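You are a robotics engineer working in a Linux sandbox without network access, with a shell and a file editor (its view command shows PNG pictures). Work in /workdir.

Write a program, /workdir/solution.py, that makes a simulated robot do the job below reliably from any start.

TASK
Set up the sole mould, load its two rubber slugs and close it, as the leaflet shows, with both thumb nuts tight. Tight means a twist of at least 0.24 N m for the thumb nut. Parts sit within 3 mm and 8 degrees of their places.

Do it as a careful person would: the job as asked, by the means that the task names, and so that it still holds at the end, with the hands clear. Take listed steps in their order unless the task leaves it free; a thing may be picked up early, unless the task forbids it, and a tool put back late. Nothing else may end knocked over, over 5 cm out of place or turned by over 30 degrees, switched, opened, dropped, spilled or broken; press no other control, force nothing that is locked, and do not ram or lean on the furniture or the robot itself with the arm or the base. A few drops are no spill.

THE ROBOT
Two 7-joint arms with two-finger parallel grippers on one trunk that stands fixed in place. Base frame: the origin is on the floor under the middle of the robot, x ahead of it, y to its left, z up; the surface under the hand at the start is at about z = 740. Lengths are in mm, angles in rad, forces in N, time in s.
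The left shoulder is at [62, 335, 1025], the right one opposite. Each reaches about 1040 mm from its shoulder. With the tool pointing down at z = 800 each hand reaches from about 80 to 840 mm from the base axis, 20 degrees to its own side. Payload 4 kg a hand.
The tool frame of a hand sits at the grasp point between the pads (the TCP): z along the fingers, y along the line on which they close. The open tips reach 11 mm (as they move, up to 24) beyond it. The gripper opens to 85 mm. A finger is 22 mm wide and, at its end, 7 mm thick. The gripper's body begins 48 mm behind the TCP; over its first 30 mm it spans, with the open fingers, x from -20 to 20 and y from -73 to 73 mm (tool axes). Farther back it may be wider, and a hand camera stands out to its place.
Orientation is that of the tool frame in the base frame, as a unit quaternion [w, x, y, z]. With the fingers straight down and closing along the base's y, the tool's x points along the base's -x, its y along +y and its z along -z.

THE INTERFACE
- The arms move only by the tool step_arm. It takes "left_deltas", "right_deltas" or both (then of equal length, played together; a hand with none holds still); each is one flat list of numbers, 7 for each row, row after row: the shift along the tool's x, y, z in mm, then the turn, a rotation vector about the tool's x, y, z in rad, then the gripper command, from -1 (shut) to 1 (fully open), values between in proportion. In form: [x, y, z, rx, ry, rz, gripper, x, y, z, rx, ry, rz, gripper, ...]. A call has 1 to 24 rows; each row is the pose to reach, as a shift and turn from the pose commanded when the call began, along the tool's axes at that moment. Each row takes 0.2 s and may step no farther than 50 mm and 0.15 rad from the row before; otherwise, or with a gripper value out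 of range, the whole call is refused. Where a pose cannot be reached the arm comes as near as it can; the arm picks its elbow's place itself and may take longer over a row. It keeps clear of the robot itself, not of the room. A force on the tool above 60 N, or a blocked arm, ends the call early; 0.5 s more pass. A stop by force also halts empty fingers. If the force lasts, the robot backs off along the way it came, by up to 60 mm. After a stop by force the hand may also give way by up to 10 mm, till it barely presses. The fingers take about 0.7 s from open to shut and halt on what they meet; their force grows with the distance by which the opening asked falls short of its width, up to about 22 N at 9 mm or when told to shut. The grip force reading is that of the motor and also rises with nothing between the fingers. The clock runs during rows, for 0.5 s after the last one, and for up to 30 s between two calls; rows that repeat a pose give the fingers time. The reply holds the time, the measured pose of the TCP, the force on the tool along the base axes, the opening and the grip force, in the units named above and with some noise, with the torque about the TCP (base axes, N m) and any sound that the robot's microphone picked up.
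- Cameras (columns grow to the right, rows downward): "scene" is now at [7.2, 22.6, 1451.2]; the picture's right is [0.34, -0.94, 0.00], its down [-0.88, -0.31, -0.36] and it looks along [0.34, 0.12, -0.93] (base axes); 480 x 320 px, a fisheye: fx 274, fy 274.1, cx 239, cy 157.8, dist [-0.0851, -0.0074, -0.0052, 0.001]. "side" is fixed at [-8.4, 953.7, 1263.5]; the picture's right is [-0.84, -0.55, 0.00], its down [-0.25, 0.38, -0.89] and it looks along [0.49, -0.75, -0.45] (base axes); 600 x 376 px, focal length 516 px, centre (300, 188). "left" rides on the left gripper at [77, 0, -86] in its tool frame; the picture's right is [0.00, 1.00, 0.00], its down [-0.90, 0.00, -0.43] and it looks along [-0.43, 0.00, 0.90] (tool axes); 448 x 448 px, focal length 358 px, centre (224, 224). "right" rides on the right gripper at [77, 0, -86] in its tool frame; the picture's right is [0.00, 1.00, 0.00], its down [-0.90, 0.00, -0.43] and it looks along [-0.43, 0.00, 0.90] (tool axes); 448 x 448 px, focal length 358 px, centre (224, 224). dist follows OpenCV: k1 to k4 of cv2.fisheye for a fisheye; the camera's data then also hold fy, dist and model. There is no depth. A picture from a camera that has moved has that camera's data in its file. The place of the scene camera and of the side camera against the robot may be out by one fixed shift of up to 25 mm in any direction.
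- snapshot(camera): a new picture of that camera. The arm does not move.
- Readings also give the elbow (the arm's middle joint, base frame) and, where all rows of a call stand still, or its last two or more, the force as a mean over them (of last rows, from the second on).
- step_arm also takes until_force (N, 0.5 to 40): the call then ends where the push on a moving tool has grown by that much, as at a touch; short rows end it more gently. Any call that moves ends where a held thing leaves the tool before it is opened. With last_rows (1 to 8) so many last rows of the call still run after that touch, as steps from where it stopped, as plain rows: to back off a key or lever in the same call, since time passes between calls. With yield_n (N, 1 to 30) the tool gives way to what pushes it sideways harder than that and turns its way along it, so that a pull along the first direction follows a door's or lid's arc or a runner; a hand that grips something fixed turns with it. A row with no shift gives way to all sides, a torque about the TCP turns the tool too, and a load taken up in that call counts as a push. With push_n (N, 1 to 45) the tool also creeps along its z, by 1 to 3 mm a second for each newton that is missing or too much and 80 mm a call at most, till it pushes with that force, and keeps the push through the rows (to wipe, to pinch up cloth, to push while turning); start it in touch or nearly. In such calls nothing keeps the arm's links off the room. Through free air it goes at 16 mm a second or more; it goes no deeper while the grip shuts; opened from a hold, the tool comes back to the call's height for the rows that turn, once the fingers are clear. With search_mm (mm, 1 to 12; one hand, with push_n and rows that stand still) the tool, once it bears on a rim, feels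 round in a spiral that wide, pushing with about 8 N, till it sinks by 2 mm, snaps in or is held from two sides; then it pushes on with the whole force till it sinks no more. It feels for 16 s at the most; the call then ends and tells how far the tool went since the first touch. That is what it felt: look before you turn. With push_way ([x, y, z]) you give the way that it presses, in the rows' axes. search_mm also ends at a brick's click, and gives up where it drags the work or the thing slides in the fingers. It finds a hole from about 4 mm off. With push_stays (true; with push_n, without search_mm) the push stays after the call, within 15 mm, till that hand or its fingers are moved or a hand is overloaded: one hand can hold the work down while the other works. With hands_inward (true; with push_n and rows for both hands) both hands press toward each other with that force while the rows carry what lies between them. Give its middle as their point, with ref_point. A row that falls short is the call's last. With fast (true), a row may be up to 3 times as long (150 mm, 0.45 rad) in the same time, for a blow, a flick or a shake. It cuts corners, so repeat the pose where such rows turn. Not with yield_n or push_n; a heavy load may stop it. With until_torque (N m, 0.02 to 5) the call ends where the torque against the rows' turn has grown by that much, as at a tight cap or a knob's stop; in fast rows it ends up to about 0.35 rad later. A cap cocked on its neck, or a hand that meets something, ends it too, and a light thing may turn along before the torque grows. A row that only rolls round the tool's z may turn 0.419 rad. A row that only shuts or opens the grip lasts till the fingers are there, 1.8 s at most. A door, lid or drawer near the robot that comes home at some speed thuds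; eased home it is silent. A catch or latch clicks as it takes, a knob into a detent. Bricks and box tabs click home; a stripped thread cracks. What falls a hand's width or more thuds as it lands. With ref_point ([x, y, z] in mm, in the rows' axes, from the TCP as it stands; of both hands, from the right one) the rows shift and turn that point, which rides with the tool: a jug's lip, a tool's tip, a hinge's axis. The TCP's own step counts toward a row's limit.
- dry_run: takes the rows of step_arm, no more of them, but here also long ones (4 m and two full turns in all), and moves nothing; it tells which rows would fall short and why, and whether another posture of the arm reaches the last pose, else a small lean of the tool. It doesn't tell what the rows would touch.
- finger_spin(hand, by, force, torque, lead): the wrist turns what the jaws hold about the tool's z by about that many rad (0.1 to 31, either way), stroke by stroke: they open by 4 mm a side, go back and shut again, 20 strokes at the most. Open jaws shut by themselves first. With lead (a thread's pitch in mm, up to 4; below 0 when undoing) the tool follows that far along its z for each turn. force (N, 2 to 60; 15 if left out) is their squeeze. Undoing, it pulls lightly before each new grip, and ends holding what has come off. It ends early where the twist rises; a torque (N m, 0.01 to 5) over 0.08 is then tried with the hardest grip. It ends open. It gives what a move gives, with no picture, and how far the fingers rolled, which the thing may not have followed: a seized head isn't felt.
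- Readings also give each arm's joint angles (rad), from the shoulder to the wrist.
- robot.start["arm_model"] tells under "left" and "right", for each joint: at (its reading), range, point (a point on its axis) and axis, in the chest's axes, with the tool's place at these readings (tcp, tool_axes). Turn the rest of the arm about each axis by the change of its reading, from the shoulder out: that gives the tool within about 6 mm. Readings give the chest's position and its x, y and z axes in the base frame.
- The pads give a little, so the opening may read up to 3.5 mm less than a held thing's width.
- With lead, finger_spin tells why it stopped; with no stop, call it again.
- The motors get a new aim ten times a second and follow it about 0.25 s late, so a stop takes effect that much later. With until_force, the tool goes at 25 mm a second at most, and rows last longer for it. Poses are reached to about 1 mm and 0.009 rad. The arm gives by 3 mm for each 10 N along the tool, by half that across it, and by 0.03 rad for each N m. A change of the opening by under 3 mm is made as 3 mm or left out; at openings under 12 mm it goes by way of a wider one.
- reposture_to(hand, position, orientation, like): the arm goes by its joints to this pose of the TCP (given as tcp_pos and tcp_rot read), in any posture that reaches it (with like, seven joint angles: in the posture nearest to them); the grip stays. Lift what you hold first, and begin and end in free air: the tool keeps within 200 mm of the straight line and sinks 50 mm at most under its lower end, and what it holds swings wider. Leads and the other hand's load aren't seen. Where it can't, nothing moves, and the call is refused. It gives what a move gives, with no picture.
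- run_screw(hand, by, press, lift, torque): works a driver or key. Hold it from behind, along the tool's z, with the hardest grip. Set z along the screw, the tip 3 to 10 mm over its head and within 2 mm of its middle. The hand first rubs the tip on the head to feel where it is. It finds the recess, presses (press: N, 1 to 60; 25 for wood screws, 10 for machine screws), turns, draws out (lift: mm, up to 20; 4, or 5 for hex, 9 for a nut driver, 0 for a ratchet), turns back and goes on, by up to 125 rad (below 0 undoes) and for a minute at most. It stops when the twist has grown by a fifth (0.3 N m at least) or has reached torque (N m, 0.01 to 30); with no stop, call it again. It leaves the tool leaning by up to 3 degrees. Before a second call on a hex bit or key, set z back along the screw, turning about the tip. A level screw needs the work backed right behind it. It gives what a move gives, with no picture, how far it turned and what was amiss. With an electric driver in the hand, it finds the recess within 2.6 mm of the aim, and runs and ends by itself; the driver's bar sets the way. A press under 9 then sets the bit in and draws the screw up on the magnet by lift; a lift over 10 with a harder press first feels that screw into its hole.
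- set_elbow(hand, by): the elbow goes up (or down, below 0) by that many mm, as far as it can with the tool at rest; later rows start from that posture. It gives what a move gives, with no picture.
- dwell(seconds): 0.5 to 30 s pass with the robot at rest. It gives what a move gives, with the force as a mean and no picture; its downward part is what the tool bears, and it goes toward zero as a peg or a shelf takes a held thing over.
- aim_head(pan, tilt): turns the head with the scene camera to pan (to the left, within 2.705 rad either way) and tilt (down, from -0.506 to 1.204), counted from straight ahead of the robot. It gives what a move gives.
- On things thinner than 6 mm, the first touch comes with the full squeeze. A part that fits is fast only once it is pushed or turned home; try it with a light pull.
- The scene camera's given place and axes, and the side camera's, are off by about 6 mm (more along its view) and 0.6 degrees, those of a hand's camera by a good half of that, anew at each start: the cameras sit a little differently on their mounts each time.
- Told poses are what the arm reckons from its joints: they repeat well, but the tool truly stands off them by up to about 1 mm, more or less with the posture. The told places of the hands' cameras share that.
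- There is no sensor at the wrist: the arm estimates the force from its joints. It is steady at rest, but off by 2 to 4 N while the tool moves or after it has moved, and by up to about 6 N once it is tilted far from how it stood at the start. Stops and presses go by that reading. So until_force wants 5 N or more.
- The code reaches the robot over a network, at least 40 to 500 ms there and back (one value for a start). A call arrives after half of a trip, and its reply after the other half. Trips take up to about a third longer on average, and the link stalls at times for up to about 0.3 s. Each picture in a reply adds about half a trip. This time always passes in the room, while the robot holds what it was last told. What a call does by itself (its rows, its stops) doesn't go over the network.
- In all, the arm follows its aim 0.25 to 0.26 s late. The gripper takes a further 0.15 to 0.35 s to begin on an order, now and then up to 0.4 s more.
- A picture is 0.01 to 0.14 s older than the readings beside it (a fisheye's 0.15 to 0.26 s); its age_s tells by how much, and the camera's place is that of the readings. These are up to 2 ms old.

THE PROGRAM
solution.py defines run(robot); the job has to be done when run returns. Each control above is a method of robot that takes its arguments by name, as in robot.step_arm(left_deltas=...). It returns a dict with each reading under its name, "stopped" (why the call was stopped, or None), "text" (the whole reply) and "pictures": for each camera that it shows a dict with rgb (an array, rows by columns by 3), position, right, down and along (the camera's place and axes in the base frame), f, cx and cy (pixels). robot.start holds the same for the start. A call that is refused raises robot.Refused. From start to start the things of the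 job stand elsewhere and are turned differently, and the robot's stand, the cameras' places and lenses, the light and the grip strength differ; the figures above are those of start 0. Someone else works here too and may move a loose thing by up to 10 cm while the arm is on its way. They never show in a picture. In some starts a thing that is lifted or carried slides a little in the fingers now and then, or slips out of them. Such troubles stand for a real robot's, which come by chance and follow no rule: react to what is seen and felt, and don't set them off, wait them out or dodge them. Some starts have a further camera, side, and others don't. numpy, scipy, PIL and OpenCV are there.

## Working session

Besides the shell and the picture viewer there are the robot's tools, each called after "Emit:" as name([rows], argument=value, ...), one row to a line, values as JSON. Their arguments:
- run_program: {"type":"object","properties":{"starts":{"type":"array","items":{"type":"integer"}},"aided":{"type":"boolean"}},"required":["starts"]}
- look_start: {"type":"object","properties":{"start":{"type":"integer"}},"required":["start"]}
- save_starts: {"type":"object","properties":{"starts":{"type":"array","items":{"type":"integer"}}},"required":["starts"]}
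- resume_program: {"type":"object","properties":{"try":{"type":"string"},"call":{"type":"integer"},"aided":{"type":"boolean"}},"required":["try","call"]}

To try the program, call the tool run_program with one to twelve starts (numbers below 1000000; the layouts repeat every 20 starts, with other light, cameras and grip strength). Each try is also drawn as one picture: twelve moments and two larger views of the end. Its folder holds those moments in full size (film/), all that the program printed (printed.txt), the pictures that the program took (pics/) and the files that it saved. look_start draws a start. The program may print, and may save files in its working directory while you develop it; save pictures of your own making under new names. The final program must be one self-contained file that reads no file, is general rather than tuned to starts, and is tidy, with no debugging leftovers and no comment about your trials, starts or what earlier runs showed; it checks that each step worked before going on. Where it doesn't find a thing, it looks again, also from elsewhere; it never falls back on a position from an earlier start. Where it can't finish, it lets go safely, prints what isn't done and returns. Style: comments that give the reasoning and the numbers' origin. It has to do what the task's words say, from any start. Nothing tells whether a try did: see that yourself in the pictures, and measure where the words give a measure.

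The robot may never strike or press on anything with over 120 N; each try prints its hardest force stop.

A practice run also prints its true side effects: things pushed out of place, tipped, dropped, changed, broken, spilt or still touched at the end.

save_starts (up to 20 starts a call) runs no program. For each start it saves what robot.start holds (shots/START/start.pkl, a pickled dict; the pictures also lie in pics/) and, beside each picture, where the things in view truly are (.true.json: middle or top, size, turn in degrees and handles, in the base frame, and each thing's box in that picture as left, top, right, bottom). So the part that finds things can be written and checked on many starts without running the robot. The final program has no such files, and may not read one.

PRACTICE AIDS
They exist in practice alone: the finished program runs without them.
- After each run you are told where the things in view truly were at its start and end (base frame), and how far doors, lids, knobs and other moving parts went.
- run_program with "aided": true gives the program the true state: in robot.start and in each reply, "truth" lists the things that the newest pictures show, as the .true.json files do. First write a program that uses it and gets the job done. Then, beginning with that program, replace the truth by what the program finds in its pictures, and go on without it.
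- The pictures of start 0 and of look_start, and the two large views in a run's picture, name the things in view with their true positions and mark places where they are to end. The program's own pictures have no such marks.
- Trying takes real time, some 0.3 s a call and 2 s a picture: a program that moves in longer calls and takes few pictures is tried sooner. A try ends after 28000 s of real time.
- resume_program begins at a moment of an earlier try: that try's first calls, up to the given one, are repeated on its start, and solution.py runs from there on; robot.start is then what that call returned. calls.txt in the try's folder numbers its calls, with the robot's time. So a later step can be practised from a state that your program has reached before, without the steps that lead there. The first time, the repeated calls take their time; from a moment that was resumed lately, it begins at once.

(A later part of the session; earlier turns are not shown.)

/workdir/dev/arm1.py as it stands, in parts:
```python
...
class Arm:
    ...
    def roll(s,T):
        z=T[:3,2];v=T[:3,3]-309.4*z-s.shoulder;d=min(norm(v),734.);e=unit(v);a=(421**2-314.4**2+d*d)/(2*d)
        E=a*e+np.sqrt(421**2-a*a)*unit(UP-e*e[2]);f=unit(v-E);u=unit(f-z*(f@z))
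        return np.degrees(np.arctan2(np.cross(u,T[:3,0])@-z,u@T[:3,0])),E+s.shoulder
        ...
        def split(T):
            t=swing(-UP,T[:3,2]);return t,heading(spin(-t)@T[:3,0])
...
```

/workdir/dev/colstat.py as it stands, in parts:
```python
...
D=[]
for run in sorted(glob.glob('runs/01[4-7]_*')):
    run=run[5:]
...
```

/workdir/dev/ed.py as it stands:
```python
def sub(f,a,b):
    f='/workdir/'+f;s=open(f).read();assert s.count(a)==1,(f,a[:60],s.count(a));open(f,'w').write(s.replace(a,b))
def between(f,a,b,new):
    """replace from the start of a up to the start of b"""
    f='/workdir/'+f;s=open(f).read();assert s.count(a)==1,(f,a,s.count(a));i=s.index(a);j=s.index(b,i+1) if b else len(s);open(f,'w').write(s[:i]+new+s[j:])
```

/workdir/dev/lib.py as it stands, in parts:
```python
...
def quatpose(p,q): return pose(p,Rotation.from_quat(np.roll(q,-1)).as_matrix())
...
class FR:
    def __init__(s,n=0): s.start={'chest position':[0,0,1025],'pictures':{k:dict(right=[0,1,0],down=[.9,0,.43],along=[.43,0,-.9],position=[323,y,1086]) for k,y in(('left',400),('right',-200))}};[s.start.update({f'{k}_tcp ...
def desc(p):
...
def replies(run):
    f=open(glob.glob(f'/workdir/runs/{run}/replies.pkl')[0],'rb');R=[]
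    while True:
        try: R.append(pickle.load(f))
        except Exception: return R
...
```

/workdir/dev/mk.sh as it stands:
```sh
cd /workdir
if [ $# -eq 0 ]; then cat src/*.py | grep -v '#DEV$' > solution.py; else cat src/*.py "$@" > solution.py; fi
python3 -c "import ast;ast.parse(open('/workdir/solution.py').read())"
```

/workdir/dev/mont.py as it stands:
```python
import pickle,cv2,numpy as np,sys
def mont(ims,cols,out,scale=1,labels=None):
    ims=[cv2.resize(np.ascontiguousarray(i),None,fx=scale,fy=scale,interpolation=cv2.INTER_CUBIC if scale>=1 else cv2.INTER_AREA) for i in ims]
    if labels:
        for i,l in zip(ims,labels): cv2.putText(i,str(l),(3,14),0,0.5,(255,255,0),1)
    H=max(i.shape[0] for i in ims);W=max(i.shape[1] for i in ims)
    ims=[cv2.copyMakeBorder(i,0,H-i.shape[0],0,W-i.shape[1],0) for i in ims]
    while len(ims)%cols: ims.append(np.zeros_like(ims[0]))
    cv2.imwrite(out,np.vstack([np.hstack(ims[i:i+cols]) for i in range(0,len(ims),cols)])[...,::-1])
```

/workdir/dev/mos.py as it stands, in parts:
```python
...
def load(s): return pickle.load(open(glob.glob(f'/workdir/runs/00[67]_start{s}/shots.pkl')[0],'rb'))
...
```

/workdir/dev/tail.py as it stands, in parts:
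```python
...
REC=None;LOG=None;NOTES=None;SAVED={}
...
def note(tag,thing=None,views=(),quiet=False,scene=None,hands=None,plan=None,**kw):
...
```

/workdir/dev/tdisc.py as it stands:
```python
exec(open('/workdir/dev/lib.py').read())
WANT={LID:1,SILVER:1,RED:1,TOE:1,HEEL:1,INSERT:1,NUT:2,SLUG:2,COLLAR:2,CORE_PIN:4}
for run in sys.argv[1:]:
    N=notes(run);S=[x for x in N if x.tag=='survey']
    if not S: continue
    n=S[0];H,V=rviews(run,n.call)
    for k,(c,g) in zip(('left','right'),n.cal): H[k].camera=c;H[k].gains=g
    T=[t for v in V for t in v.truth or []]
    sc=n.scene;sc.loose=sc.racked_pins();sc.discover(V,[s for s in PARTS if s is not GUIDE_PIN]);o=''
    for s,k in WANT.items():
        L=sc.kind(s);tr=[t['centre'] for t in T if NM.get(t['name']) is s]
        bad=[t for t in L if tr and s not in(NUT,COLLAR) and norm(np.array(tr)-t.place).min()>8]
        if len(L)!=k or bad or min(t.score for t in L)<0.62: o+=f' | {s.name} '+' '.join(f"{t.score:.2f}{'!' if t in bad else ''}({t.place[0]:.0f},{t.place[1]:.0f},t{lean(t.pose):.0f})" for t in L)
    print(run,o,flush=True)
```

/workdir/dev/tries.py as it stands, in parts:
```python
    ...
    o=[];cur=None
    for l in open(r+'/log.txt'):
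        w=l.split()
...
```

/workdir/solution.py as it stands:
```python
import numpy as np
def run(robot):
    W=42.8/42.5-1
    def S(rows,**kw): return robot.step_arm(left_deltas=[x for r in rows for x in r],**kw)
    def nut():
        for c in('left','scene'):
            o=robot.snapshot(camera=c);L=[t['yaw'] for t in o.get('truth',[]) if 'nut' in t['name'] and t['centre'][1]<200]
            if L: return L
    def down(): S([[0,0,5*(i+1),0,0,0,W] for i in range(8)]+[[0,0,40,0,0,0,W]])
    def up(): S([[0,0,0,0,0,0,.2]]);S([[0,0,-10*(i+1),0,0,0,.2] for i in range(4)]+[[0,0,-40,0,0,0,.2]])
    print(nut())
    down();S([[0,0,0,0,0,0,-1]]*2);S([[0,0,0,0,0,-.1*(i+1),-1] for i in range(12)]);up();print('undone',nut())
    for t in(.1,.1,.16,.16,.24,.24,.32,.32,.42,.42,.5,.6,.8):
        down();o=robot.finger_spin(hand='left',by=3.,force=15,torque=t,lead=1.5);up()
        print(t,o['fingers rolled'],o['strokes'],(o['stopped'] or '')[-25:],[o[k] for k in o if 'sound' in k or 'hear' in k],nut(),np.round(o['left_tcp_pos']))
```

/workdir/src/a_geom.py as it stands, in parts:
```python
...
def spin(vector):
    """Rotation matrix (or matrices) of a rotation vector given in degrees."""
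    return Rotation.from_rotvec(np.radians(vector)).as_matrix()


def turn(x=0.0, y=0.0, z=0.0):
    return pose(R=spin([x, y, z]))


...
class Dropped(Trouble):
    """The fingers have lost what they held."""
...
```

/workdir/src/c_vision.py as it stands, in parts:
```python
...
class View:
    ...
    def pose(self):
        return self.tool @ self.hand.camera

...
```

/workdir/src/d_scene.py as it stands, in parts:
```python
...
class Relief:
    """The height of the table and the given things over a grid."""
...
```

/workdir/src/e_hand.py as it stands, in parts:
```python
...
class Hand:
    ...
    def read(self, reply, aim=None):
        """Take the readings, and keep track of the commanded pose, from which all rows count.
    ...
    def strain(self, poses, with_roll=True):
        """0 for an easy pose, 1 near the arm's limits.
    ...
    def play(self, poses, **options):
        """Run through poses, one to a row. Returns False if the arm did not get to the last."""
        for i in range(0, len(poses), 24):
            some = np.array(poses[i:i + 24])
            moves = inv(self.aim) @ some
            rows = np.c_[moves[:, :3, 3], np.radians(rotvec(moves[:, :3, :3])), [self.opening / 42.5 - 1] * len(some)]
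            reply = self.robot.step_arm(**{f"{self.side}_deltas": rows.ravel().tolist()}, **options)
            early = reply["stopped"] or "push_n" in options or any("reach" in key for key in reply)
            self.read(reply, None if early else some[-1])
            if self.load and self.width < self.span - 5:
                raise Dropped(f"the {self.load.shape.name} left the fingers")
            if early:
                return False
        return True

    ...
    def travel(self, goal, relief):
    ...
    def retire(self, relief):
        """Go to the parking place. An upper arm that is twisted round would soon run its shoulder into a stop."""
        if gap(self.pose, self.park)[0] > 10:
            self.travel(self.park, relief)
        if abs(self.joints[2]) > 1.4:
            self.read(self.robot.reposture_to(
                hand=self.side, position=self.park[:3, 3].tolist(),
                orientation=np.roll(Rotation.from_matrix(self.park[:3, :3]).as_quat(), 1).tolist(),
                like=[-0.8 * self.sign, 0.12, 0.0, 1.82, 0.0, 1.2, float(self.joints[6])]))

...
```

```bash
cd /workdir; python3 - <<'E'
exec(open('dev/ed.py').read())
sub('src/e_hand.py','like=[-0.8 * self.sign, 0.12, 0.0, 1.82, 0.0, 1.2, float(self.joints[6])]))','like=[-0.8, 0.12, 0.0, 1.82, 0.0, 1.2, 0.82 - 1.57 * self.sign]))  # its angles there with the elbow up')
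exec(open('dev/lib.py').read())
for run in sorted(glob.glob('runs/01[3-7]_*')):
    try: L=open(run+'/log.txt').read().split('\n')
    except Exception: continue
    D=[int(l.split()[0]) for l in L if 'left the fingers' in l]
    if not D: continue
    try: R=replies(run[5:])
    except Exception: continue
    for c in D:
        g=[l for l in L if ' grasp ' in l and int(l.split()[0])<=c][-1];gc=int(g.split()[0]);s=list(R[c][1])[0].split('_')[0]
        pl=[l for l in L if ' plan ' in l and int(l.split()[0])<=c][-1].split()[-2:]
        print(run[-11:],g.split()[3:5],'dt',round(R[c][2]['time_s']-R[gc][2]['time_s'],1),'calls',c-gc,'from',np.round(R[gc][2][s+'_tcp_pos']),'at',np.round(R[c][2][s+'_tcp_pos']),'to',pl,(R[c][2]['stopped'] or '')[:40],[R[c][2][k] for k in R[c][2] if 'sound' in k or 'hear' in k])
E
```

```text
013_start41 ['core', 'pin'] dt 4.6 calls 2 from [303.  70. 785.] at [461. 223. 824.] to ['seat[489.0', '249.0]'] stopped in row 9 (left hand): the held t []
013_start41 ['red', 'half'] dt 7.5 calls 2 from [381. 585. 786.] at [434. 355. 860.] to ['seat[462.0', '270.0]'] stopped in row 24 (left hand): the held  []Traceback (most recent call last):
  File "<stdin>", line 7, in <module>
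ValueError: invalid literal for int() with base 10: 'raise'
```

```bash
cd /workdir; python3 - <<'E'
exec(open('dev/lib.py').read())
for run in sorted(glob.glob('runs/01[4-7]_*')):
    try: L=[l for l in open(run+'/log.txt').read().split('\n') if l[:1].isdigit()]
    except Exception: continue
    D=[int(l.split()[0]) for l in L if 'left the fingers' in l]
    if not D: continue
    try: R=replies(run[5:])
    except Exception: continue
    for c in D:
        g=[l for l in L if ' grasp ' in l and int(l.split()[0])<=c][-1];gc=int(g.split()[0]);s=list(R[c][1])[0].split('_')[0]
        pl=[l for l in L if ' plan ' in l and int(l.split()[0])<=c][-1].split()[-2:]
        nx=[l for l in L if ' measure ' in l and int(l.split()[0])>c][0]
        print(run[-11:],g.split()[3:5],'dt',round(R[c][2]['time_s']-R[gc][2]['time_s'],1),'from',np.round(R[gc][2][s+'_tcp_pos']),'at',np.round(R[c][2][s+'_tcp_pos']),'to',' '.join(pl),'found',' '.join(nx.split()[:1]+nx.split()[5:11])[:50],c)
E
```

```text
016_start75 ['heel', 'plate'] dt 4.7 from [ 368. -333.  766.] at [ 372. -171.  807.] to RELAY[372.0 -98.0] found 113 s0.90 [363.1 -248.4 753.9] t0 tru[0.09 98
017_start83 ['toe', 'plate'] dt 3.8 from [ 426. -127.  770.] at [452. -62. 860.] to seat[490.0 25.0] found 156 s0.91 [422.6 -97.7 753.9] t0 tru[-0.35 139
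017_start83 ['core', 'pin'] dt 3.6 from [ 521. -316.  785.] at [ 507. -152.  842.] to seat[490.0 92.0] found 207 s0.81 [512.9 -221.4 768.4] t0 tru[-0.14 198
017_start88 ['silver', 'half'] dt 3.9 from [375. 397. 786.] at [434. 241. 875.] to seat[466.0 120.0] found 363 s0.79 [402.7 301.9 777.0] t0 tru[-1.3 348
017_start88 ['red', 'half'] dt 1.5 from [266. 394. 788.] at [265. 394. 809.] to seat[412.0 121.0] found 404 s0.89 [277.7 399.2 761.1] t0 tru[0.67 393
017_start98 ['core', 'pin'] dt 4.0 from [ 470. -103.  786.] at [455.  52. 872.] to seat[446.0 155.0] found 147 s0.86 [462.1 -8.0 769.8] t0 tru[1.1 137
017_start98 ['slug', 's1.00'] dt 6.0 from [ 545. -240.  773.] at [495.   4. 848.] to seat[441.0 263.0] found 269 [499.1 20.8 762.6] t40 tru[0.09 -0.18 259
```

```bash
cd /workdir; cat > dev/inject.py <<'E'
_play=Hand.play;INJ={'n':0,'g':0,'seen':None,'rng':None}
def play(h,poses,**kw):
    if h.load and len(poses)>9 and not kw and INJ['seen'] is not h.load:
        if INJ['rng'] is None: INJ['rng']=np.random.default_rng(int(np.asarray(REC.start['pictures']['left']['rgb']).sum()))
        r=INJ['rng'];INJ['seen']=h.load;g=h.load.shape is GUIDE_PIN
        if (g and INJ['g']<2 and r.random()<.4) or (not g and INJ['n']<4 and r.random()<.15):
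            INJ['g' if g else 'n']+=1;k=int(r.integers(2,len(poses)-2));o=h.opening;load=h.load
            _play(h,poses[:k]);note('INJECT',what=load.shape.name,at=h.pose[:3,3],k=k,of=len(poses))
            h.load=None;h.opening=h.span+14;_play(h,poses[k:k+2]);h.opening=o;_play(h,[h.aim]);_play(h,[h.aim]);h.load=load
            if h.width<h.span-5: raise Dropped(f"the {load.shape.name} left the fingers")
            return False
    return _play(h,poses,**kw)
Hand.play=play
E
sh dev/mk.sh dev/tail.py; cat dev/replay.py | head -30; timeout 300 python3 dev/replay.py 017_start84 2 2>&1 | tail -5 | cut -c1-200
```

```text
# replay.py RUN: runs ../solution.py against the recorded replies while the kinds of call agree
import sys,os,pickle,cv2,runpy,tempfile
R=[];f=open(f'/workdir/runs/{sys.argv[1]}/replies.pkl','rb')
while True:
    try: R.append(pickle.load(f))
    except Exception: break
for _,_,o in R:
    for p in o.get('pictures',{}).values(): p['rgb']=cv2.imdecode(p['rgb'],1)
class End(BaseException): pass
class Robot:
    start=R[0][2];i=0
    class Refused(Exception): pass
    def __getattr__(s,name):
        def call(**kw):
            s.i+=1
            if s.i>=len(R) or R[s.i][0]!=name: raise End(f'diverges at {s.i}/{len(R)} {name}')
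            return R[s.i][2]
        return call
d=tempfile.mkdtemp();os.chdir(d)
try: runpy.run_path('/workdir/solution.py')['run'](Robot())
except End as e: print(e)
os.system(f'grep -v " cand " {d}/log.txt | tail -{sys.argv[2] if sys.argv[2:] else 4} | cut -c1-170')
1 2s END real=0.02 cpu=0.01
diverges at 2/606 step_arm
```

```bash
cd /workdir; sed -i '/hand.retire(Relief(\[\]))/d' solution.py; timeout 400 python3 dev/replay.py 017_start84 2 2>&1 | tail -5 | cut -c1-200; cat > dev/fake.py <<'E'
exec(open('/workdir/dev/lib.py').read())
class Fake:
    def __init__(s,run,stick=None):
        s.start=replies(run)[0][2];s.st={k:v for k,v in s.start.items() if k!='pictures'};s.stick=stick;s.log=[]
    def step_arm(s,**kw):
        k=[x for x in kw if 'deltas' in x][0];h=k[:-7];T0=T=quatpose(s.st[h+'_tcp_pos'],s.st[h+'_tcp_rot']);o={}
        for r in np.reshape(kw[k],(-1,7)):
            N=T0@pose(r[:3],spin(np.degrees(r[3:6])));d,a=gap(T,N);assert d<=50.01 and a<=8.59,(d,a)
            if s.stick and s.stick(N): o={'out of reach':'x'};break
            T=N
        s.st[h+'_tcp_pos']=T[:3,3];s.st[h+'_tcp_rot']=np.roll(Rotation.from_matrix(T[:3,:3]).as_quat(),1);s.log.append(T[:3,3].round())
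        return {**s.st,'stopped':None,**o}
    def set_elbow(s,**kw): return {**s.st,'stopped':None}
    def reposture_to(s,**kw): print(kw);return {**s.st,'stopped':None}
E
python3 - <<'E'
exec(open('dev/fake.py').read())
r=Fake('017_start93');h=Hand(r,'left');h.retire(Relief([]));print(r.log)
r.stick=lambda T:T[1,3]<100;r.log=[]
g=pose((500,0,850))@turn(z=-90)@DOWN
try: h.travel(g,Relief([]))
except Trouble as e: print(e,r.log,h.strain(np.array([h.barred[0],g])))
E
```

```text
134 288s plan right core pin c2.0 p0 o16 seat[490.0 99.0]
135 292s END real=31.5 cpu=31.4
diverges at 136/606 step_arm
{'hand': 'left', 'position': [300.0, 580.0, 1020.0], 'orientation': [4.329780281177467e-17, 0.7071067811865475, 0.7071067811865477, -4.3297802811774664e-17], 'like': [-0.8, 0.12, 0.0, 1.82, 0.0, 1.2, -0.7500000000000001]}
[array([ 378.,  439., 1038.]), array([ 300.,  580., 1020.])]
the left arm finds no way [array([458., 122., 895.]), array([465., 101., 888.]), array([465., 101., 888.]), array([ 332.,  488., 1002.]), array([ 300.,  580., 1020.])] [2.   0.41]
```

```bash
cd /workdir; sh dev/mk.sh dev/tail.py dev/inject.py
```

```text
(no output)
```

Emit:
run_program(starts=[100,101,119,93,105,117,102,107,114,115,116,104], aided=true)

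```text
start 100: the program ran to its end; ended at 756 s after 389 calls; force stops 0; side effects: none; picture: runs/020_start100/film.png
truly, at the start (base frame, mm): guide pin middle [575.0, 26.0, 778.0], turned -90.0 degrees; guide pin middle [575.0, -38.0, 778.0], turned -90.0 degrees; guide pin middle [575.0, -102.0, 778.0], turned -90.0 degrees; guide pin middle [575.0, -166.0, 778.0], turned -90.0 degrees; core pin middle [315.0, 152.0, 752.0], turned 12.0 degrees; core pin middle [443.0, -261.0, 752.0], turned 88.0 degrees; core pin middle [520.0, -102.0, 761.0], turned -90.0 degrees; core pin middle [503.0, -166.0, 761.0], turned 116.0 degrees; heel tread plate middle [447.0, 15.0, 754.0], turned -90.0 degrees; size insert middle [383.0, -36.0, 754.0], turned 167.0 degrees; toe tread plate middle [448.0, -153.0, 754.0], turned -90.0 degrees; rubber slug middle [325.0, 196.0, 747.0], turned -110.0 degrees; rubber slug middle [356.0, 138.0, 747.0], turned -167.0 degrees; red cavity half middle [328.0, 447.0, 762.0], turned -90.0 degrees; silver cavity half middle [412.0, 496.0, 762.0], turned -89.0 degrees; mould lid middle [524.0, 498.0, 778.0], turned -89.0 degrees
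truly, at the end (base frame, mm): guide pin middle [530.0, 146.0, 777.0], turned -92.0 degrees; guide pin middle [551.0, 189.0, 769.0], turned -1.0 degrees; guide pin middle [575.0, -102.0, 778.0], turned -90.0 degrees; guide pin middle [575.0, -166.0, 778.0], turned -90.0 degrees; core pin middle [491.0, 199.0, 776.0], turned 18.0 degrees; core pin middle [490.0, 287.0, 776.0], turned 78.0 degrees; core pin middle [490.0, 243.0, 776.0], turned -84.0 degrees; core pin middle [495.0, 155.0, 776.0], turned 121.0 degrees; heel tread plate middle [490.0, 266.0, 769.0], turned -90.0 degrees; size insert middle [490.0, 220.0, 769.0], turned -90.0 degrees; toe tread plate middle [491.0, 175.0, 769.0], turned -90.0 degrees; rubber slug middle [489.0, 263.0, 781.0], turned -113.0 degrees; rubber slug middle [490.0, 177.0, 781.0], turned -164.0 degrees; red cavity half middle [328.0, 447.0, 762.0], turned -90.0 degrees; silver cavity half middle [412.0, 496.0, 762.0], turned -89.0 degrees; mould lid middle [524.0, 498.0, 778.0], turned -89.0 degrees
the slug is not where it was; trying again
the guide pin left the fingers; trying again
the guide pin is caught in the mould; trying again
the guide pin is hard to make out; trying again
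the guide pin is caught in the mould; trying again
the guide pin is caught in the mould; trying again
Not done: the guide pin and the parts after it are not fitted.

start 101: the program ran to its end; ended at 848 s after 407 calls; force stops 0; side effects: none; picture: runs/020_start101/film.png
truly, at the start (base frame, mm): guide pin middle [575.0, 76.0, 778.0], turned -90.0 degrees; guide pin middle [575.0, 12.0, 778.0], turned -90.0 degrees; guide pin middle [575.0, -52.0, 778.0], turned -90.0 degrees; guide pin middle [575.0, -116.0, 778.0], turned -90.0 degrees; core pin middle [302.0, 72.0, 761.0], turned -88.0 degrees; core pin middle [759.0, 0.0, 752.0], turned 171.0 degrees; core pin middle [520.0, -52.0, 761.0], turned -90.0 degrees; core pin middle [520.0, -116.0, 761.0], turned -90.0 degrees; heel tread plate middle [364.0, 61.0, 754.0], turned 12.0 degrees; size insert middle [460.0, 35.0, 754.0], turned 30.0 degrees; toe tread plate middle [448.0, -103.0, 754.0], turned -90.0 degrees; rubber slug middle [602.0, 210.0, 747.0], turned -8.0 degrees; rubber slug middle [372.0, 197.0, 747.0], turned -1.0 degrees; red cavity half middle [367.0, 604.0, 762.0], turned 97.0 degrees; silver cavity half middle [445.0, 557.0, 762.0], turned -91.0 degrees; mould lid middle [558.0, 555.0, 778.0], turned -91.0 degrees
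truly, at the end (base frame, mm): guide pin middle [530.0, 196.0, 777.0], turned -92.0 degrees; guide pin middle [613.0, 141.0, 745.0], turned 2.0 degrees; guide pin middle [575.0, -52.0, 778.0], turned -90.0 degrees; guide pin middle [575.0, -116.0, 778.0], turned -90.0 degrees; core pin middle [491.0, 336.0, 776.0], turned -128.0 degrees; core pin middle [495.0, 205.0, 776.0], turned -168.0 degrees; core pin middle [490.0, 292.0, 776.0], turned -92.0 degrees; core pin middle [490.0, 249.0, 776.0], turned -95.0 degrees; heel tread plate middle [490.0, 315.0, 769.0], turned -90.0 degrees; size insert middle [489.0, 270.0, 769.0], turned -90.0 degrees; toe tread plate middle [490.0, 225.0, 769.0], turned -90.0 degrees; rubber slug middle [490.0, 314.0, 781.0], turned 33.0 degrees; rubber slug middle [490.0, 226.0, 781.0], turned 19.0 degrees; red cavity half middle [367.0, 604.0, 762.0], turned 97.0 degrees; silver cavity half middle [445.0, 557.0, 762.0], turned -91.0 degrees; mould lid middle [558.0, 555.0, 778.0], turned -91.0 degrees
the core pin left the fingers; trying again
the guide pin left the fingers; trying again
the guide pin is caught in the mould; trying again
the guide pin is caught in the mould; trying again
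the guide pin is caught in the mould; trying again
the guide pin is caught in the mould; trying again
Not done: the guide pin and the parts after it are not fitted.

start 119: the program ran to its end; ended at 711 s after 363 calls; force stops 0; side effects: none; picture: runs/020_start119/film.png
truly, at the start (base frame, mm): guide pin middle [575.0, 26.0, 778.0], turned -90.0 degrees; guide pin middle [575.0, -38.0, 778.0], turned -90.0 degrees; guide pin middle [575.0, -102.0, 778.0], turned -90.0 degrees; guide pin middle [575.0, -166.0, 778.0], turned -90.0 degrees; core pin middle [361.0, -229.0, 752.0], turned -84.0 degrees; core pin middle [378.0, 190.0, 752.0], turned -56.0 degrees; core pin middle [520.0, -102.0, 761.0], turned -90.0 degrees; core pin middle [520.0, -166.0, 761.0], turned -90.0 degrees; heel tread plate middle [765.0, -77.0, 745.0], turned 172.0 degrees; size insert middle [448.0, -67.0, 754.0], turned -90.0 degrees; toe tread plate middle [448.0, -153.0, 754.0], turned -90.0 degrees; rubber slug middle [307.0, 225.0, 747.0], turned -6.0 degrees; rubber slug middle [531.0, -267.0, 747.0], turned 164.0 degrees; red cavity half middle [330.0, 576.0, 762.0], turned -71.0 degrees; silver cavity half middle [440.0, 506.0, 762.0], turned -85.0 degrees; mould lid middle [552.0, 515.0, 778.0], turned -85.0 degrees
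truly, at the end (base frame, mm): guide pin middle [382.0, 127.0, 745.0], turned 1.0 degrees; guide pin middle [575.0, -38.0, 778.0], turned -90.0 degrees; guide pin middle [575.0, -102.0, 778.0], turned -90.0 degrees; guide pin middle [575.0, -166.0, 778.0], turned -90.0 degrees; core pin middle [491.0, 199.0, 776.0], turned -86.0 degrees; core pin middle [491.0, 287.0, 776.0], turned -61.0 degrees; core pin middle [491.0, 242.0, 776.0], turned -88.0 degrees; core pin middle [495.0, 155.0, 776.0], turned -91.0 degrees; heel tread plate middle [490.0, 266.0, 769.0], turned -90.0 degrees; size insert middle [490.0, 220.0, 769.0], turned -90.0 degrees; toe tread plate middle [491.0, 175.0, 769.0], turned -90.0 degrees; rubber slug middle [490.0, 264.0, 781.0], turned -33.0 degrees; rubber slug middle [489.0, 177.0, 781.0], turned 169.0 degrees; red cavity half middle [330.0, 576.0, 762.0], turned -71.0 degrees; silver cavity half middle [440.0, 506.0, 762.0], turned -85.0 degrees; mould lid middle [552.0, 515.0, 778.0], turned -85.0 degrees
the guide pin left the fingers; trying again
the guide pin is caught in the mould; trying again
the guide pin is hard to make out; trying again
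the guide pin is caught in the mould; trying again
the guide pin is caught in the mould; trying again
Not done: the guide pin and the parts after it are not fitted.

start 93: the program ran to its end; ended at 860 s after 404 calls; force stops 0; side effects: none; picture: runs/020_start93/film.png
truly, at the start (base frame, mm): guide pin middle [625.0, -124.0, 778.0], turned -90.0 degrees; guide pin middle [625.0, -188.0, 778.0], turned -90.0 degrees; guide pin middle [625.0, -252.0, 778.0], turned -90.0 degrees; guide pin middle [625.0, -316.0, 778.0], turned -90.0 degrees; core pin middle [638.0, 147.0, 752.0], turned -34.0 degrees; core pin middle [386.0, -217.0, 761.0], turned -57.0 degrees; core pin middle [532.0, -324.0, 761.0], turned 72.0 degrees; core pin middle [570.0, -316.0, 761.0], turned -90.0 degrees; heel tread plate middle [501.0, -107.0, 754.0], turned -73.0 degrees; size insert middle [461.0, -208.0, 754.0], turned 147.0 degrees; toe tread plate middle [457.0, -299.0, 754.0], turned 110.0 degrees; rubber slug middle [391.0, -23.0, 747.0], turned -116.0 degrees; rubber slug middle [640.0, -13.0, 747.0], turned -126.0 degrees; red cavity half middle [348.0, 197.0, 761.0], turned -87.0 degrees; silver cavity half middle [477.0, 346.0, 762.0], turned -90.0 degrees; mould lid middle [590.0, 347.0, 778.0], turned -90.0 degrees
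truly, at the end (base frame, mm): guide pin middle [552.0, -36.0, 769.0], turned -152.0 degrees; guide pin middle [625.0, -188.0, 778.0], turned -90.0 degrees; guide pin middle [625.0, -252.0, 778.0], turned -90.0 degrees; guide pin middle [580.0, -4.0, 777.0], turned -85.0 degrees; core pin middle [540.0, 92.0, 776.0], turned -29.0 degrees; core pin middle [540.0, 136.0, 776.0], turned -57.0 degrees; core pin middle [545.0, 6.0, 776.0], turned 79.0 degrees; core pin middle [541.0, 49.0, 776.0], turned -95.0 degrees; heel tread plate middle [539.0, 115.0, 769.0], turned -90.0 degrees; size insert middle [539.0, 70.0, 769.0], turned -90.0 degrees; toe tread plate middle [541.0, 25.0, 769.0], turned -90.0 degrees; rubber slug middle [540.0, 113.0, 781.0], turned -113.0 degrees; rubber slug middle [541.0, 26.0, 781.0], turned -86.0 degrees; red cavity half middle [348.0, 197.0, 761.0], turned -87.0 degrees; silver cavity half middle [477.0, 346.0, 762.0], turned -90.0 degrees; mould lid middle [590.0, 347.0, 778.0], turned -90.0 degrees
the fingers did not get round the size insert; trying again
the size insert is not where it was; trying again
the guide pin left the fingers; trying again
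the guide pin is caught in the mould; trying again
the guide pin is caught in the mould; trying again
the guide pin is caught in the mould; trying again
the guide pin is not where it was; trying again
Not done: the guide pin and the parts after it are not fitted.

start 105: the program ran to its end; ended at 1144 s after 489 calls; force stops 0; side effects: none; picture: runs/020_start105/film.png
truly, at the start (base frame, mm): guide pin middle [525.0, -124.0, 778.0], turned -90.0 degrees; guide pin middle [525.0, -188.0, 778.0], turned -90.0 degrees; guide pin middle [525.0, -252.0, 778.0], turned -90.0 degrees; guide pin middle [525.0, -316.0, 778.0], turned -90.0 degrees; core pin middle [540.0, -26.0, 752.0], turned -114.0 degrees; core pin middle [275.0, -182.0, 761.0], turned 170.0 degrees; core pin middle [490.0, -303.0, 761.0], turned 34.0 degrees; core pin middle [451.0, -321.0, 761.0], turned 167.0 degrees; heel tread plate middle [297.0, 158.0, 745.0], turned 47.0 degrees; size insert middle [398.0, -217.0, 754.0], turned -90.0 degrees; toe tread plate middle [371.0, -296.0, 754.0], turned -33.0 degrees; rubber slug middle [257.0, -265.0, 756.0], turned 53.0 degrees; rubber slug middle [534.0, 70.0, 747.0], turned -1.0 degrees; red cavity half middle [273.0, 317.0, 762.0], turned 80.0 degrees; silver cavity half middle [375.0, 360.0, 762.0], turned -90.0 degrees; mould lid middle [488.0, 360.0, 778.0], turned -90.0 degrees
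truly, at the end (base frame, mm): guide pin middle [480.0, -4.0, 777.0], turned -95.0 degrees; guide pin middle [400.0, 144.0, 777.0], turned -98.0 degrees; guide pin middle [400.0, -4.0, 777.0], turned -84.0 degrees; guide pin middle [488.0, -72.0, 762.0], turned -118.0 degrees; core pin middle [441.0, 93.0, 776.0], turned -108.0 degrees; core pin middle [445.0, 5.0, 776.0], turned 169.0 degrees; core pin middle [440.0, 137.0, 776.0], turned 21.0 degrees; core pin middle [440.0, 50.0, 776.0], turned 166.0 degrees; heel tread plate middle [440.0, 115.0, 769.0], turned -90.0 degrees; size insert middle [440.0, 70.0, 769.0], turned -90.0 degrees; toe tread plate middle [441.0, 25.0, 769.0], turned -90.0 degrees; rubber slug middle [441.0, 26.0, 781.0], turned 42.0 degrees; rubber slug middle [441.0, 113.0, 781.0], turned -57.0 degrees; red cavity half middle [273.0, 317.0, 762.0], turned 80.0 degrees; silver cavity half middle [375.0, 360.0, 762.0], turned -90.0 degrees; mould lid middle [488.0, 360.0, 778.0], turned -90.0 degrees
the core pin left the fingers; trying again
the guide pin left the fingers; trying again
the guide pin left the fingers; trying again
the guide pin is not where it was; trying again
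the guide pin is not where it was; trying again
the guide pin is not where it was; trying again
the guide pin is not where it was; trying again
the guide pin is not where it was; trying again
the guide pin is not where it was; trying again
the guide pin is not where it was; trying again
the guide pin is not where it was; trying again
the guide pin is caught in the mould; trying again
the guide pin is not where it was; trying again
Not done: the guide pin and the parts after it are not fitted.

start 117: the program ran to its end; ended at 873 s after 427 calls; force stops 0; side effects: none; picture: runs/020_start117/film.png
truly, at the start (base frame, mm): guide pin middle [575.0, 76.0, 778.0], turned -90.0 degrees; guide pin middle [575.0, 12.0, 778.0], turned -90.0 degrees; guide pin middle [575.0, -52.0, 778.0], turned -90.0 degrees; guide pin middle [575.0, -116.0, 778.0], turned -90.0 degrees; core pin middle [357.0, 111.0, 761.0], turned -157.0 degrees; core pin middle [509.0, 112.0, 761.0], turned 108.0 degrees; core pin middle [540.0, -90.0, 761.0], turned 158.0 degrees; core pin middle [520.0, -116.0, 761.0], turned -90.0 degrees; heel tread plate middle [320.0, 231.0, 745.0], turned 42.0 degrees; size insert middle [448.0, -17.0, 754.0], turned -90.0 degrees; toe tread plate middle [457.0, -101.0, 754.0], turned -116.0 degrees; rubber slug middle [393.0, 199.0, 747.0], turned -74.0 degrees; rubber slug middle [604.0, 175.0, 747.0], turned -23.0 degrees; red cavity half middle [356.0, 418.0, 762.0], turned -76.0 degrees; silver cavity half middle [446.0, 551.0, 762.0], turned -89.0 degrees; mould lid middle [623.0, 583.0, 775.0], turned 177.0 degrees
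truly, at the end (base frame, mm): guide pin middle [530.0, 196.0, 777.0], turned -93.0 degrees; guide pin middle [592.0, 145.0, 745.0], turned 133.0 degrees; guide pin middle [575.0, -52.0, 778.0], turned -90.0 degrees; guide pin middle [575.0, -116.0, 778.0], turned -90.0 degrees; core pin middle [490.0, 337.0, 776.0], turned -153.0 degrees; core pin middle [489.0, 292.0, 776.0], turned 101.0 degrees; core pin middle [494.0, 205.0, 776.0], turned 154.0 degrees; core pin middle [490.0, 250.0, 776.0], turned -87.0 degrees; heel tread plate middle [489.0, 315.0, 769.0], turned -90.0 degrees; size insert middle [490.0, 270.0, 769.0], turned -90.0 degrees; toe tread plate middle [490.0, 225.0, 769.0], turned -91.0 degrees; rubber slug middle [491.0, 227.0, 781.0], turned -69.0 degrees; rubber slug middle [490.0, 314.0, 781.0], turned -68.0 degrees; red cavity half middle [356.0, 418.0, 762.0], turned -76.0 degrees; silver cavity half middle [446.0, 551.0, 762.0], turned -89.0 degrees; mould lid middle [623.0, 583.0, 775.0], turned 177.0 degrees
the size insert left the fingers; trying again
the size insert left the fingers; trying again
the slug left the fingers; trying again
the guide pin left the fingers; trying again
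the guide pin is caught in the mould; trying again
the guide pin is caught in the mould; trying again
the guide pin is caught in the mould; trying again
the guide pin is caught in the mould; trying again
Not done: the guide pin and the parts after it are not fitted.

start 102: the program ran to its end; ended at 953 s after 390 calls; force stops 0; side effects: none; picture: runs/020_start102/film.png
truly, at the start (base frame, mm): guide pin middle [525.0, 26.0, 778.0], turned -90.0 degrees; guide pin middle [525.0, -38.0, 778.0], turned -90.0 degrees; guide pin middle [525.0, -102.0, 778.0], turned -90.0 degrees; guide pin middle [525.0, -166.0, 778.0], turned -90.0 degrees; core pin middle [534.0, 150.0, 752.0], turned -76.0 degrees; core pin middle [227.0, 29.0, 752.0], turned 92.0 degrees; core pin middle [470.0, -102.0, 761.0], turned -90.0 degrees; core pin middle [470.0, -166.0, 761.0], turned -90.0 degrees; heel tread plate middle [397.0, 15.0, 754.0], turned -90.0 degrees; size insert middle [398.0, -67.0, 754.0], turned -90.0 degrees; toe tread plate middle [398.0, -153.0, 754.0], turned -90.0 degrees; rubber slug middle [261.0, 223.0, 747.0], turned -23.0 degrees; rubber slug middle [311.0, 180.0, 747.0], turned -85.0 degrees; red cavity half middle [274.0, 406.0, 762.0], turned -100.0 degrees; silver cavity half middle [362.0, 512.0, 762.0], turned -92.0 degrees; mould lid middle [494.0, 586.0, 777.0], turned -87.0 degrees
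truly, at the end (base frame, mm): guide pin middle [348.0, 177.0, 757.0], turned -54.0 degrees; guide pin middle [525.0, -38.0, 778.0], turned -90.0 degrees; guide pin middle [525.0, -102.0, 778.0], turned -90.0 degrees; guide pin middle [525.0, -166.0, 778.0], turned -90.0 degrees; core pin middle [440.0, 243.0, 776.0], turned -70.0 degrees; core pin middle [441.0, 287.0, 776.0], turned 96.0 degrees; core pin middle [446.0, 155.0, 776.0], turned -87.0 degrees; core pin middle [440.0, 199.0, 776.0], turned -89.0 degrees; heel tread plate middle [440.0, 265.0, 769.0], turned -91.0 degrees; size insert middle [439.0, 220.0, 769.0], turned -90.0 degrees; toe tread plate middle [441.0, 175.0, 769.0], turned -90.0 degrees; rubber slug middle [440.0, 263.0, 781.0], turned -47.0 degrees; rubber slug middle [439.0, 176.0, 781.0], turned -84.0 degrees; red cavity half middle [274.0, 406.0, 762.0], turned -100.0 degrees; silver cavity half middle [362.0, 512.0, 762.0], turned -92.0 degrees; mould lid middle [494.0, 586.0, 777.0], turned -87.0 degrees
the core pin left the fingers; trying again
the core pin is not where it was; trying again
the guide pin left the fingers; trying again
the guide pin is caught in the mould; trying again
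the guide pin is not where it was; trying again
the guide pin is not where it was; trying again
the guide pin is caught in the mould; trying again
Not done: the guide pin and the parts after it are not fitted.

start 107: the program ran to its end; ended at 1139 s after 458 calls; force stops 0; side effects: none; picture: runs/020_start107/film.png
truly, at the start (base frame, mm): guide pin middle [625.0, -24.0, 778.0], turned -90.0 degrees; guide pin middle [625.0, -88.0, 778.0], turned -90.0 degrees; guide pin middle [625.0, -152.0, 778.0], turned -90.0 degrees; guide pin middle [625.0, -216.0, 778.0], turned -90.0 degrees; core pin middle [651.0, 167.0, 752.0], turned -38.0 degrees; core pin middle [438.0, 123.0, 752.0], turned 150.0 degrees; core pin middle [570.0, -152.0, 761.0], turned -90.0 degrees; core pin middle [570.0, -216.0, 761.0], turned -90.0 degrees; heel tread plate middle [415.0, -81.0, 754.0], turned 111.0 degrees; size insert middle [521.0, -128.0, 754.0], turned -117.0 degrees; toe tread plate middle [498.0, -203.0, 754.0], turned -90.0 degrees; rubber slug middle [424.0, -244.0, 756.0], turned -127.0 degrees; rubber slug middle [764.0, -210.0, 747.0], turned -37.0 degrees; red cavity half middle [345.0, 533.0, 761.0], turned -87.0 degrees; silver cavity half middle [467.0, 489.0, 762.0], turned 84.0 degrees; mould lid middle [648.0, 503.0, 775.0], turned -2.0 degrees
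truly, at the end (base frame, mm): guide pin middle [625.0, -24.0, 778.0], turned -90.0 degrees; guide pin middle [500.0, 96.0, 777.0], turned 97.0 degrees; guide pin middle [625.0, -152.0, 778.0], turned -90.0 degrees; guide pin middle [625.0, -216.0, 778.0], turned -90.0 degrees; core pin middle [540.0, 192.0, 776.0], turned -33.0 degrees; core pin middle [546.0, 106.0, 776.0], turned 155.0 degrees; core pin middle [541.0, 150.0, 776.0], turned -83.0 degrees; heel tread plate middle [540.0, 216.0, 769.0], turned -90.0 degrees; size insert middle [539.0, 170.0, 769.0], turned -90.0 degrees; toe tread plate middle [541.0, 126.0, 769.0], turned -90.0 degrees; rubber slug middle [540.0, 127.0, 781.0], turned -112.0 degrees; rubber slug middle [541.0, 214.0, 781.0], turned -12.0 degrees; red cavity half middle [345.0, 533.0, 761.0], turned -87.0 degrees; silver cavity half middle [467.0, 489.0, 762.0], turned 84.0 degrees; mould lid middle [648.0, 503.0, 775.0], turned -2.0 degrees; clamp collar middle [370.0, 94.0, 745.0], turned 58.0 degrees
the size insert left the fingers; trying again
the guide pin left the fingers; trying again
the fingers did not get round the guide pin; trying again
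the fingers did not get round the guide pin; trying again
the guide pin left the fingers; trying again
the guide pin is caught in the mould; trying again
the guide pin is not where it was; trying again
the guide pin is caught in the mould; trying again
the guide pin is caught in the mould; trying again
the guide pin is caught in the mould; trying again
Not done: the guide pin and the parts after it are not fitted.

start 114: the program ran to its end; ended at 928 s after 441 calls; force stops 0; side effects: none; picture: runs/020_start114/film.png
truly, at the start (base frame, mm): guide pin middle [675.0, -74.0, 778.0], turned -90.0 degrees; guide pin middle [675.0, -138.0, 778.0], turned -90.0 degrees; guide pin middle [675.0, -202.0, 778.0], turned -90.0 degrees; guide pin middle [675.0, -266.0, 778.0], turned -90.0 degrees; core pin middle [707.0, 201.0, 752.0], turned 158.0 degrees; core pin middle [708.0, 60.0, 752.0], turned -67.0 degrees; core pin middle [613.0, -293.0, 761.0], turned 50.0 degrees; core pin middle [620.0, -266.0, 761.0], turned -90.0 degrees; heel tread plate middle [436.0, 34.0, 745.0], turned -97.0 degrees; size insert middle [539.0, -171.0, 754.0], turned -145.0 degrees; toe tread plate middle [548.0, -253.0, 754.0], turned -90.0 degrees; rubber slug middle [440.0, 228.0, 747.0], turned 162.0 degrees; rubber slug middle [713.0, 4.0, 747.0], turned -25.0 degrees; red cavity half middle [428.0, 447.0, 762.0], turned 94.0 degrees; silver cavity half middle [508.0, 411.0, 762.0], turned -88.0 degrees; mould lid middle [673.0, 491.0, 775.0], turned 57.0 degrees
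truly, at the end (base frame, mm): guide pin middle [675.0, -74.0, 778.0], turned -90.0 degrees; guide pin middle [675.0, -138.0, 778.0], turned -90.0 degrees; guide pin middle [675.0, -202.0, 778.0], turned -90.0 degrees; guide pin middle [587.0, -44.0, 754.0], turned 25.0 degrees; core pin middle [591.0, 186.0, 776.0], turned 156.0 degrees; core pin middle [590.0, 142.0, 776.0], turned -75.0 degrees; core pin middle [591.0, 100.0, 776.0], turned 48.0 degrees; core pin middle [596.0, 56.0, 776.0], turned -86.0 degrees; heel tread plate middle [590.0, 165.0, 769.0], turned -91.0 degrees; size insert middle [589.0, 120.0, 769.0], turned -91.0 degrees; toe tread plate middle [591.0, 75.0, 769.0], turned -90.0 degrees; rubber slug middle [590.0, 163.0, 781.0], turned 153.0 degrees; rubber slug middle [590.0, 77.0, 781.0], turned -46.0 degrees; red cavity half middle [428.0, 447.0, 762.0], turned 94.0 degrees; silver cavity half middle [508.0, 411.0, 762.0], turned -88.0 degrees; mould lid middle [673.0, 491.0, 775.0], turned 57.0 degrees
the size insert is not where it was; trying again
the slug left the fingers; trying again
the guide pin left the fingers; trying again
the guide pin is caught in the mould; trying again
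the guide pin is caught in the mould; trying again
the guide pin is caught in the mould; trying again
the guide pin is caught in the mould; trying again
Not done: the guide pin and the parts after it are not fitted.

start 115: the program ran to its end; ended at 864 s after 396 calls; force stops 0; side effects: none; picture: runs/020_start115/film.png
truly, at the start (base frame, mm): guide pin middle [575.0, -24.0, 778.0], turned -90.0 degrees; guide pin middle [575.0, -88.0, 778.0], turned -90.0 degrees; guide pin middle [575.0, -152.0, 778.0], turned -90.0 degrees; guide pin middle [575.0, -216.0, 778.0], turned -90.0 degrees; core pin middle [287.0, 65.0, 752.0], turned -27.0 degrees; core pin middle [276.0, -128.0, 745.0], turned 92.0 degrees; core pin middle [520.0, -152.0, 761.0], turned -90.0 degrees; core pin middle [520.0, -216.0, 761.0], turned -90.0 degrees; heel tread plate middle [366.0, -333.0, 745.0], turned -146.0 degrees; size insert middle [448.0, -117.0, 754.0], turned -90.0 degrees; toe tread plate middle [448.0, -203.0, 754.0], turned -90.0 degrees; rubber slug middle [321.0, -213.0, 756.0], turned -139.0 degrees; rubber slug middle [335.0, 86.0, 747.0], turned 104.0 degrees; red cavity half middle [339.0, 386.0, 762.0], turned 79.0 degrees; silver cavity half middle [453.0, 450.0, 762.0], turned -88.0 degrees; mould lid middle [556.0, 529.0, 778.0], turned 93.0 degrees
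truly, at the end (base frame, mm): guide pin middle [532.0, 38.0, 745.0], turned 79.0 degrees; guide pin middle [575.0, -88.0, 778.0], turned -90.0 degrees; guide pin middle [575.0, -152.0, 778.0], turned -90.0 degrees; guide pin middle [575.0, -216.0, 778.0], turned -90.0 degrees; core pin middle [490.0, 150.0, 776.0], turned -32.0 degrees; core pin middle [490.0, 235.0, 776.0], turned -20.0 degrees; core pin middle [490.0, 192.0, 776.0], turned -92.0 degrees; core pin middle [495.0, 106.0, 776.0], turned -94.0 degrees; heel tread plate middle [489.0, 215.0, 769.0], turned -90.0 degrees; size insert middle [489.0, 170.0, 769.0], turned -90.0 degrees; toe tread plate middle [490.0, 125.0, 769.0], turned -90.0 degrees; rubber slug middle [489.0, 214.0, 781.0], turned -145.0 degrees; rubber slug middle [490.0, 128.0, 781.0], turned 101.0 degrees; red cavity half middle [339.0, 386.0, 762.0], turned 79.0 degrees; silver cavity half middle [453.0, 450.0, 762.0], turned -88.0 degrees; mould lid middle [556.0, 529.0, 778.0], turned 93.0 degrees
the size insert is not where it was; trying again
the guide pin left the fingers; trying again
the guide pin is hard to make out; trying again
the guide pin is caught in the mould; trying again
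the guide pin is caught in the mould; trying again
the guide pin is caught in the mould; trying again
Not done: the guide pin and the parts after it are not fitted.

start 116: the program ran to its end; ended at 363 s after 154 calls; force stops 0; side effects: none; picture: runs/020_start116/film.png
truly, at the start (base frame, mm): guide pin middle [575.0, 26.0, 778.0], turned -90.0 degrees; guide pin middle [575.0, -38.0, 778.0], turned -90.0 degrees; guide pin middle [575.0, -102.0, 778.0], turned -90.0 degrees; guide pin middle [575.0, -166.0, 778.0], turned -90.0 degrees; core pin middle [298.0, 256.0, 752.0], turned -137.0 degrees; core pin middle [711.0, -157.0, 752.0], turned 128.0 degrees; core pin middle [520.0, -102.0, 761.0], turned -90.0 degrees; core pin middle [520.0, -166.0, 761.0], turned -90.0 degrees; heel tread plate middle [319.0, -5.0, 754.0], turned 71.0 degrees; size insert middle [413.0, -62.0, 754.0], turned 55.0 degrees; toe tread plate middle [448.0, -153.0, 754.0], turned -90.0 degrees; rubber slug middle [358.0, 89.0, 747.0], turned 69.0 degrees; rubber slug middle [465.0, -263.0, 747.0], turned -146.0 degrees; red cavity half middle [340.0, 510.0, 762.0], turned -90.0 degrees; silver cavity half middle [425.0, 510.0, 762.0], turned -90.0 degrees; mould lid middle [538.0, 510.0, 778.0], turned -90.0 degrees
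truly, at the end (base frame, mm): guide pin middle [575.0, 26.0, 778.0], turned -90.0 degrees; guide pin middle [575.0, -38.0, 778.0], turned -90.0 degrees; guide pin middle [575.0, -102.0, 778.0], turned -90.0 degrees; guide pin middle [575.0, -166.0, 778.0], turned -90.0 degrees; core pin middle [298.0, 256.0, 752.0], turned -137.0 degrees; core pin middle [711.0, -157.0, 752.0], turned 128.0 degrees; core pin middle [520.0, -102.0, 761.0], turned -90.0 degrees; core pin middle [520.0, -166.0, 761.0], turned -90.0 degrees; heel tread plate middle [319.0, -5.0, 754.0], turned 71.0 degrees; size insert middle [486.0, 196.0, 776.0], turned 56.0 degrees; toe tread plate middle [448.0, -153.0, 754.0], turned -90.0 degrees; rubber slug middle [358.0, 89.0, 747.0], turned 69.0 degrees; rubber slug middle [465.0, -263.0, 747.0], turned -146.0 degrees; red cavity half middle [340.0, 510.0, 762.0], turned -90.0 degrees; silver cavity half middle [425.0, 510.0, 762.0], turned -90.0 degrees; mould lid middle [538.0, 510.0, 778.0], turned -90.0 degrees
the size insert left the fingers; trying again
the size insert left the fingers; trying again
no grip is free on the size insert; trying again
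no grip is free on the size insert; trying again
Not done: the size insert and the parts after it are not fitted.

start 104: the program ran to its end; ended at 1029 s after 409 calls; force stops 0; side effects: none; picture: runs/020_start104/film.png
truly, at the start (base frame, mm): guide pin middle [575.0, -74.0, 778.0], turned -90.0 degrees; guide pin middle [575.0, -138.0, 778.0], turned -90.0 degrees; guide pin middle [575.0, -202.0, 778.0], turned -90.0 degrees; guide pin middle [575.0, -266.0, 778.0], turned -90.0 degrees; core pin middle [761.0, -279.0, 752.0], turned -151.0 degrees; core pin middle [376.0, -287.0, 761.0], turned -96.0 degrees; core pin middle [540.0, -202.0, 761.0], turned -94.0 degrees; core pin middle [520.0, -266.0, 761.0], turned -90.0 degrees; heel tread plate middle [345.0, 168.0, 745.0], turned -76.0 degrees; size insert middle [435.0, -108.0, 754.0], turned 47.0 degrees; toe tread plate middle [448.0, -253.0, 754.0], turned -90.0 degrees; rubber slug middle [291.0, 52.0, 747.0], turned 130.0 degrees; rubber slug middle [360.0, -217.0, 756.0], turned -150.0 degrees; red cavity half middle [352.0, 484.0, 762.0], turned -91.0 degrees; silver cavity half middle [430.0, 396.0, 762.0], turned -89.0 degrees; mould lid middle [542.0, 399.0, 778.0], turned -89.0 degrees
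truly, at the end (base frame, mm): guide pin middle [575.0, -74.0, 778.0], turned -90.0 degrees; guide pin middle [575.0, -138.0, 778.0], turned -90.0 degrees; guide pin middle [575.0, -202.0, 778.0], turned -90.0 degrees; guide pin middle [575.0, -266.0, 778.0], turned -90.0 degrees; core pin middle [761.0, -279.0, 752.0], turned -151.0 degrees; core pin middle [376.0, -287.0, 761.0], turned -96.0 degrees; core pin middle [540.0, -202.0, 761.0], turned -94.0 degrees; core pin middle [520.0, -266.0, 761.0], turned -90.0 degrees; heel tread plate middle [490.0, 165.0, 769.0], turned -89.0 degrees; size insert middle [490.0, 120.0, 769.0], turned -90.0 degrees; toe tread plate middle [408.0, 5.0, 760.0], turned -93.0 degrees; rubber slug middle [291.0, 52.0, 747.0], turned 130.0 degrees; rubber slug middle [360.0, -217.0, 756.0], turned -150.0 degrees; red cavity half middle [352.0, 484.0, 762.0], turned -91.0 degrees; silver cavity half middle [430.0, 396.0, 762.0], turned -89.0 degrees; mould lid middle [542.0, 399.0, 778.0], turned -89.0 degrees
the toe plate left the fingers; trying again
the toe plate is not where it was; trying again
Giving up: a toe plate is nowhere to be seen.
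Not done: the toe plate and the parts after it are not fitted.
```

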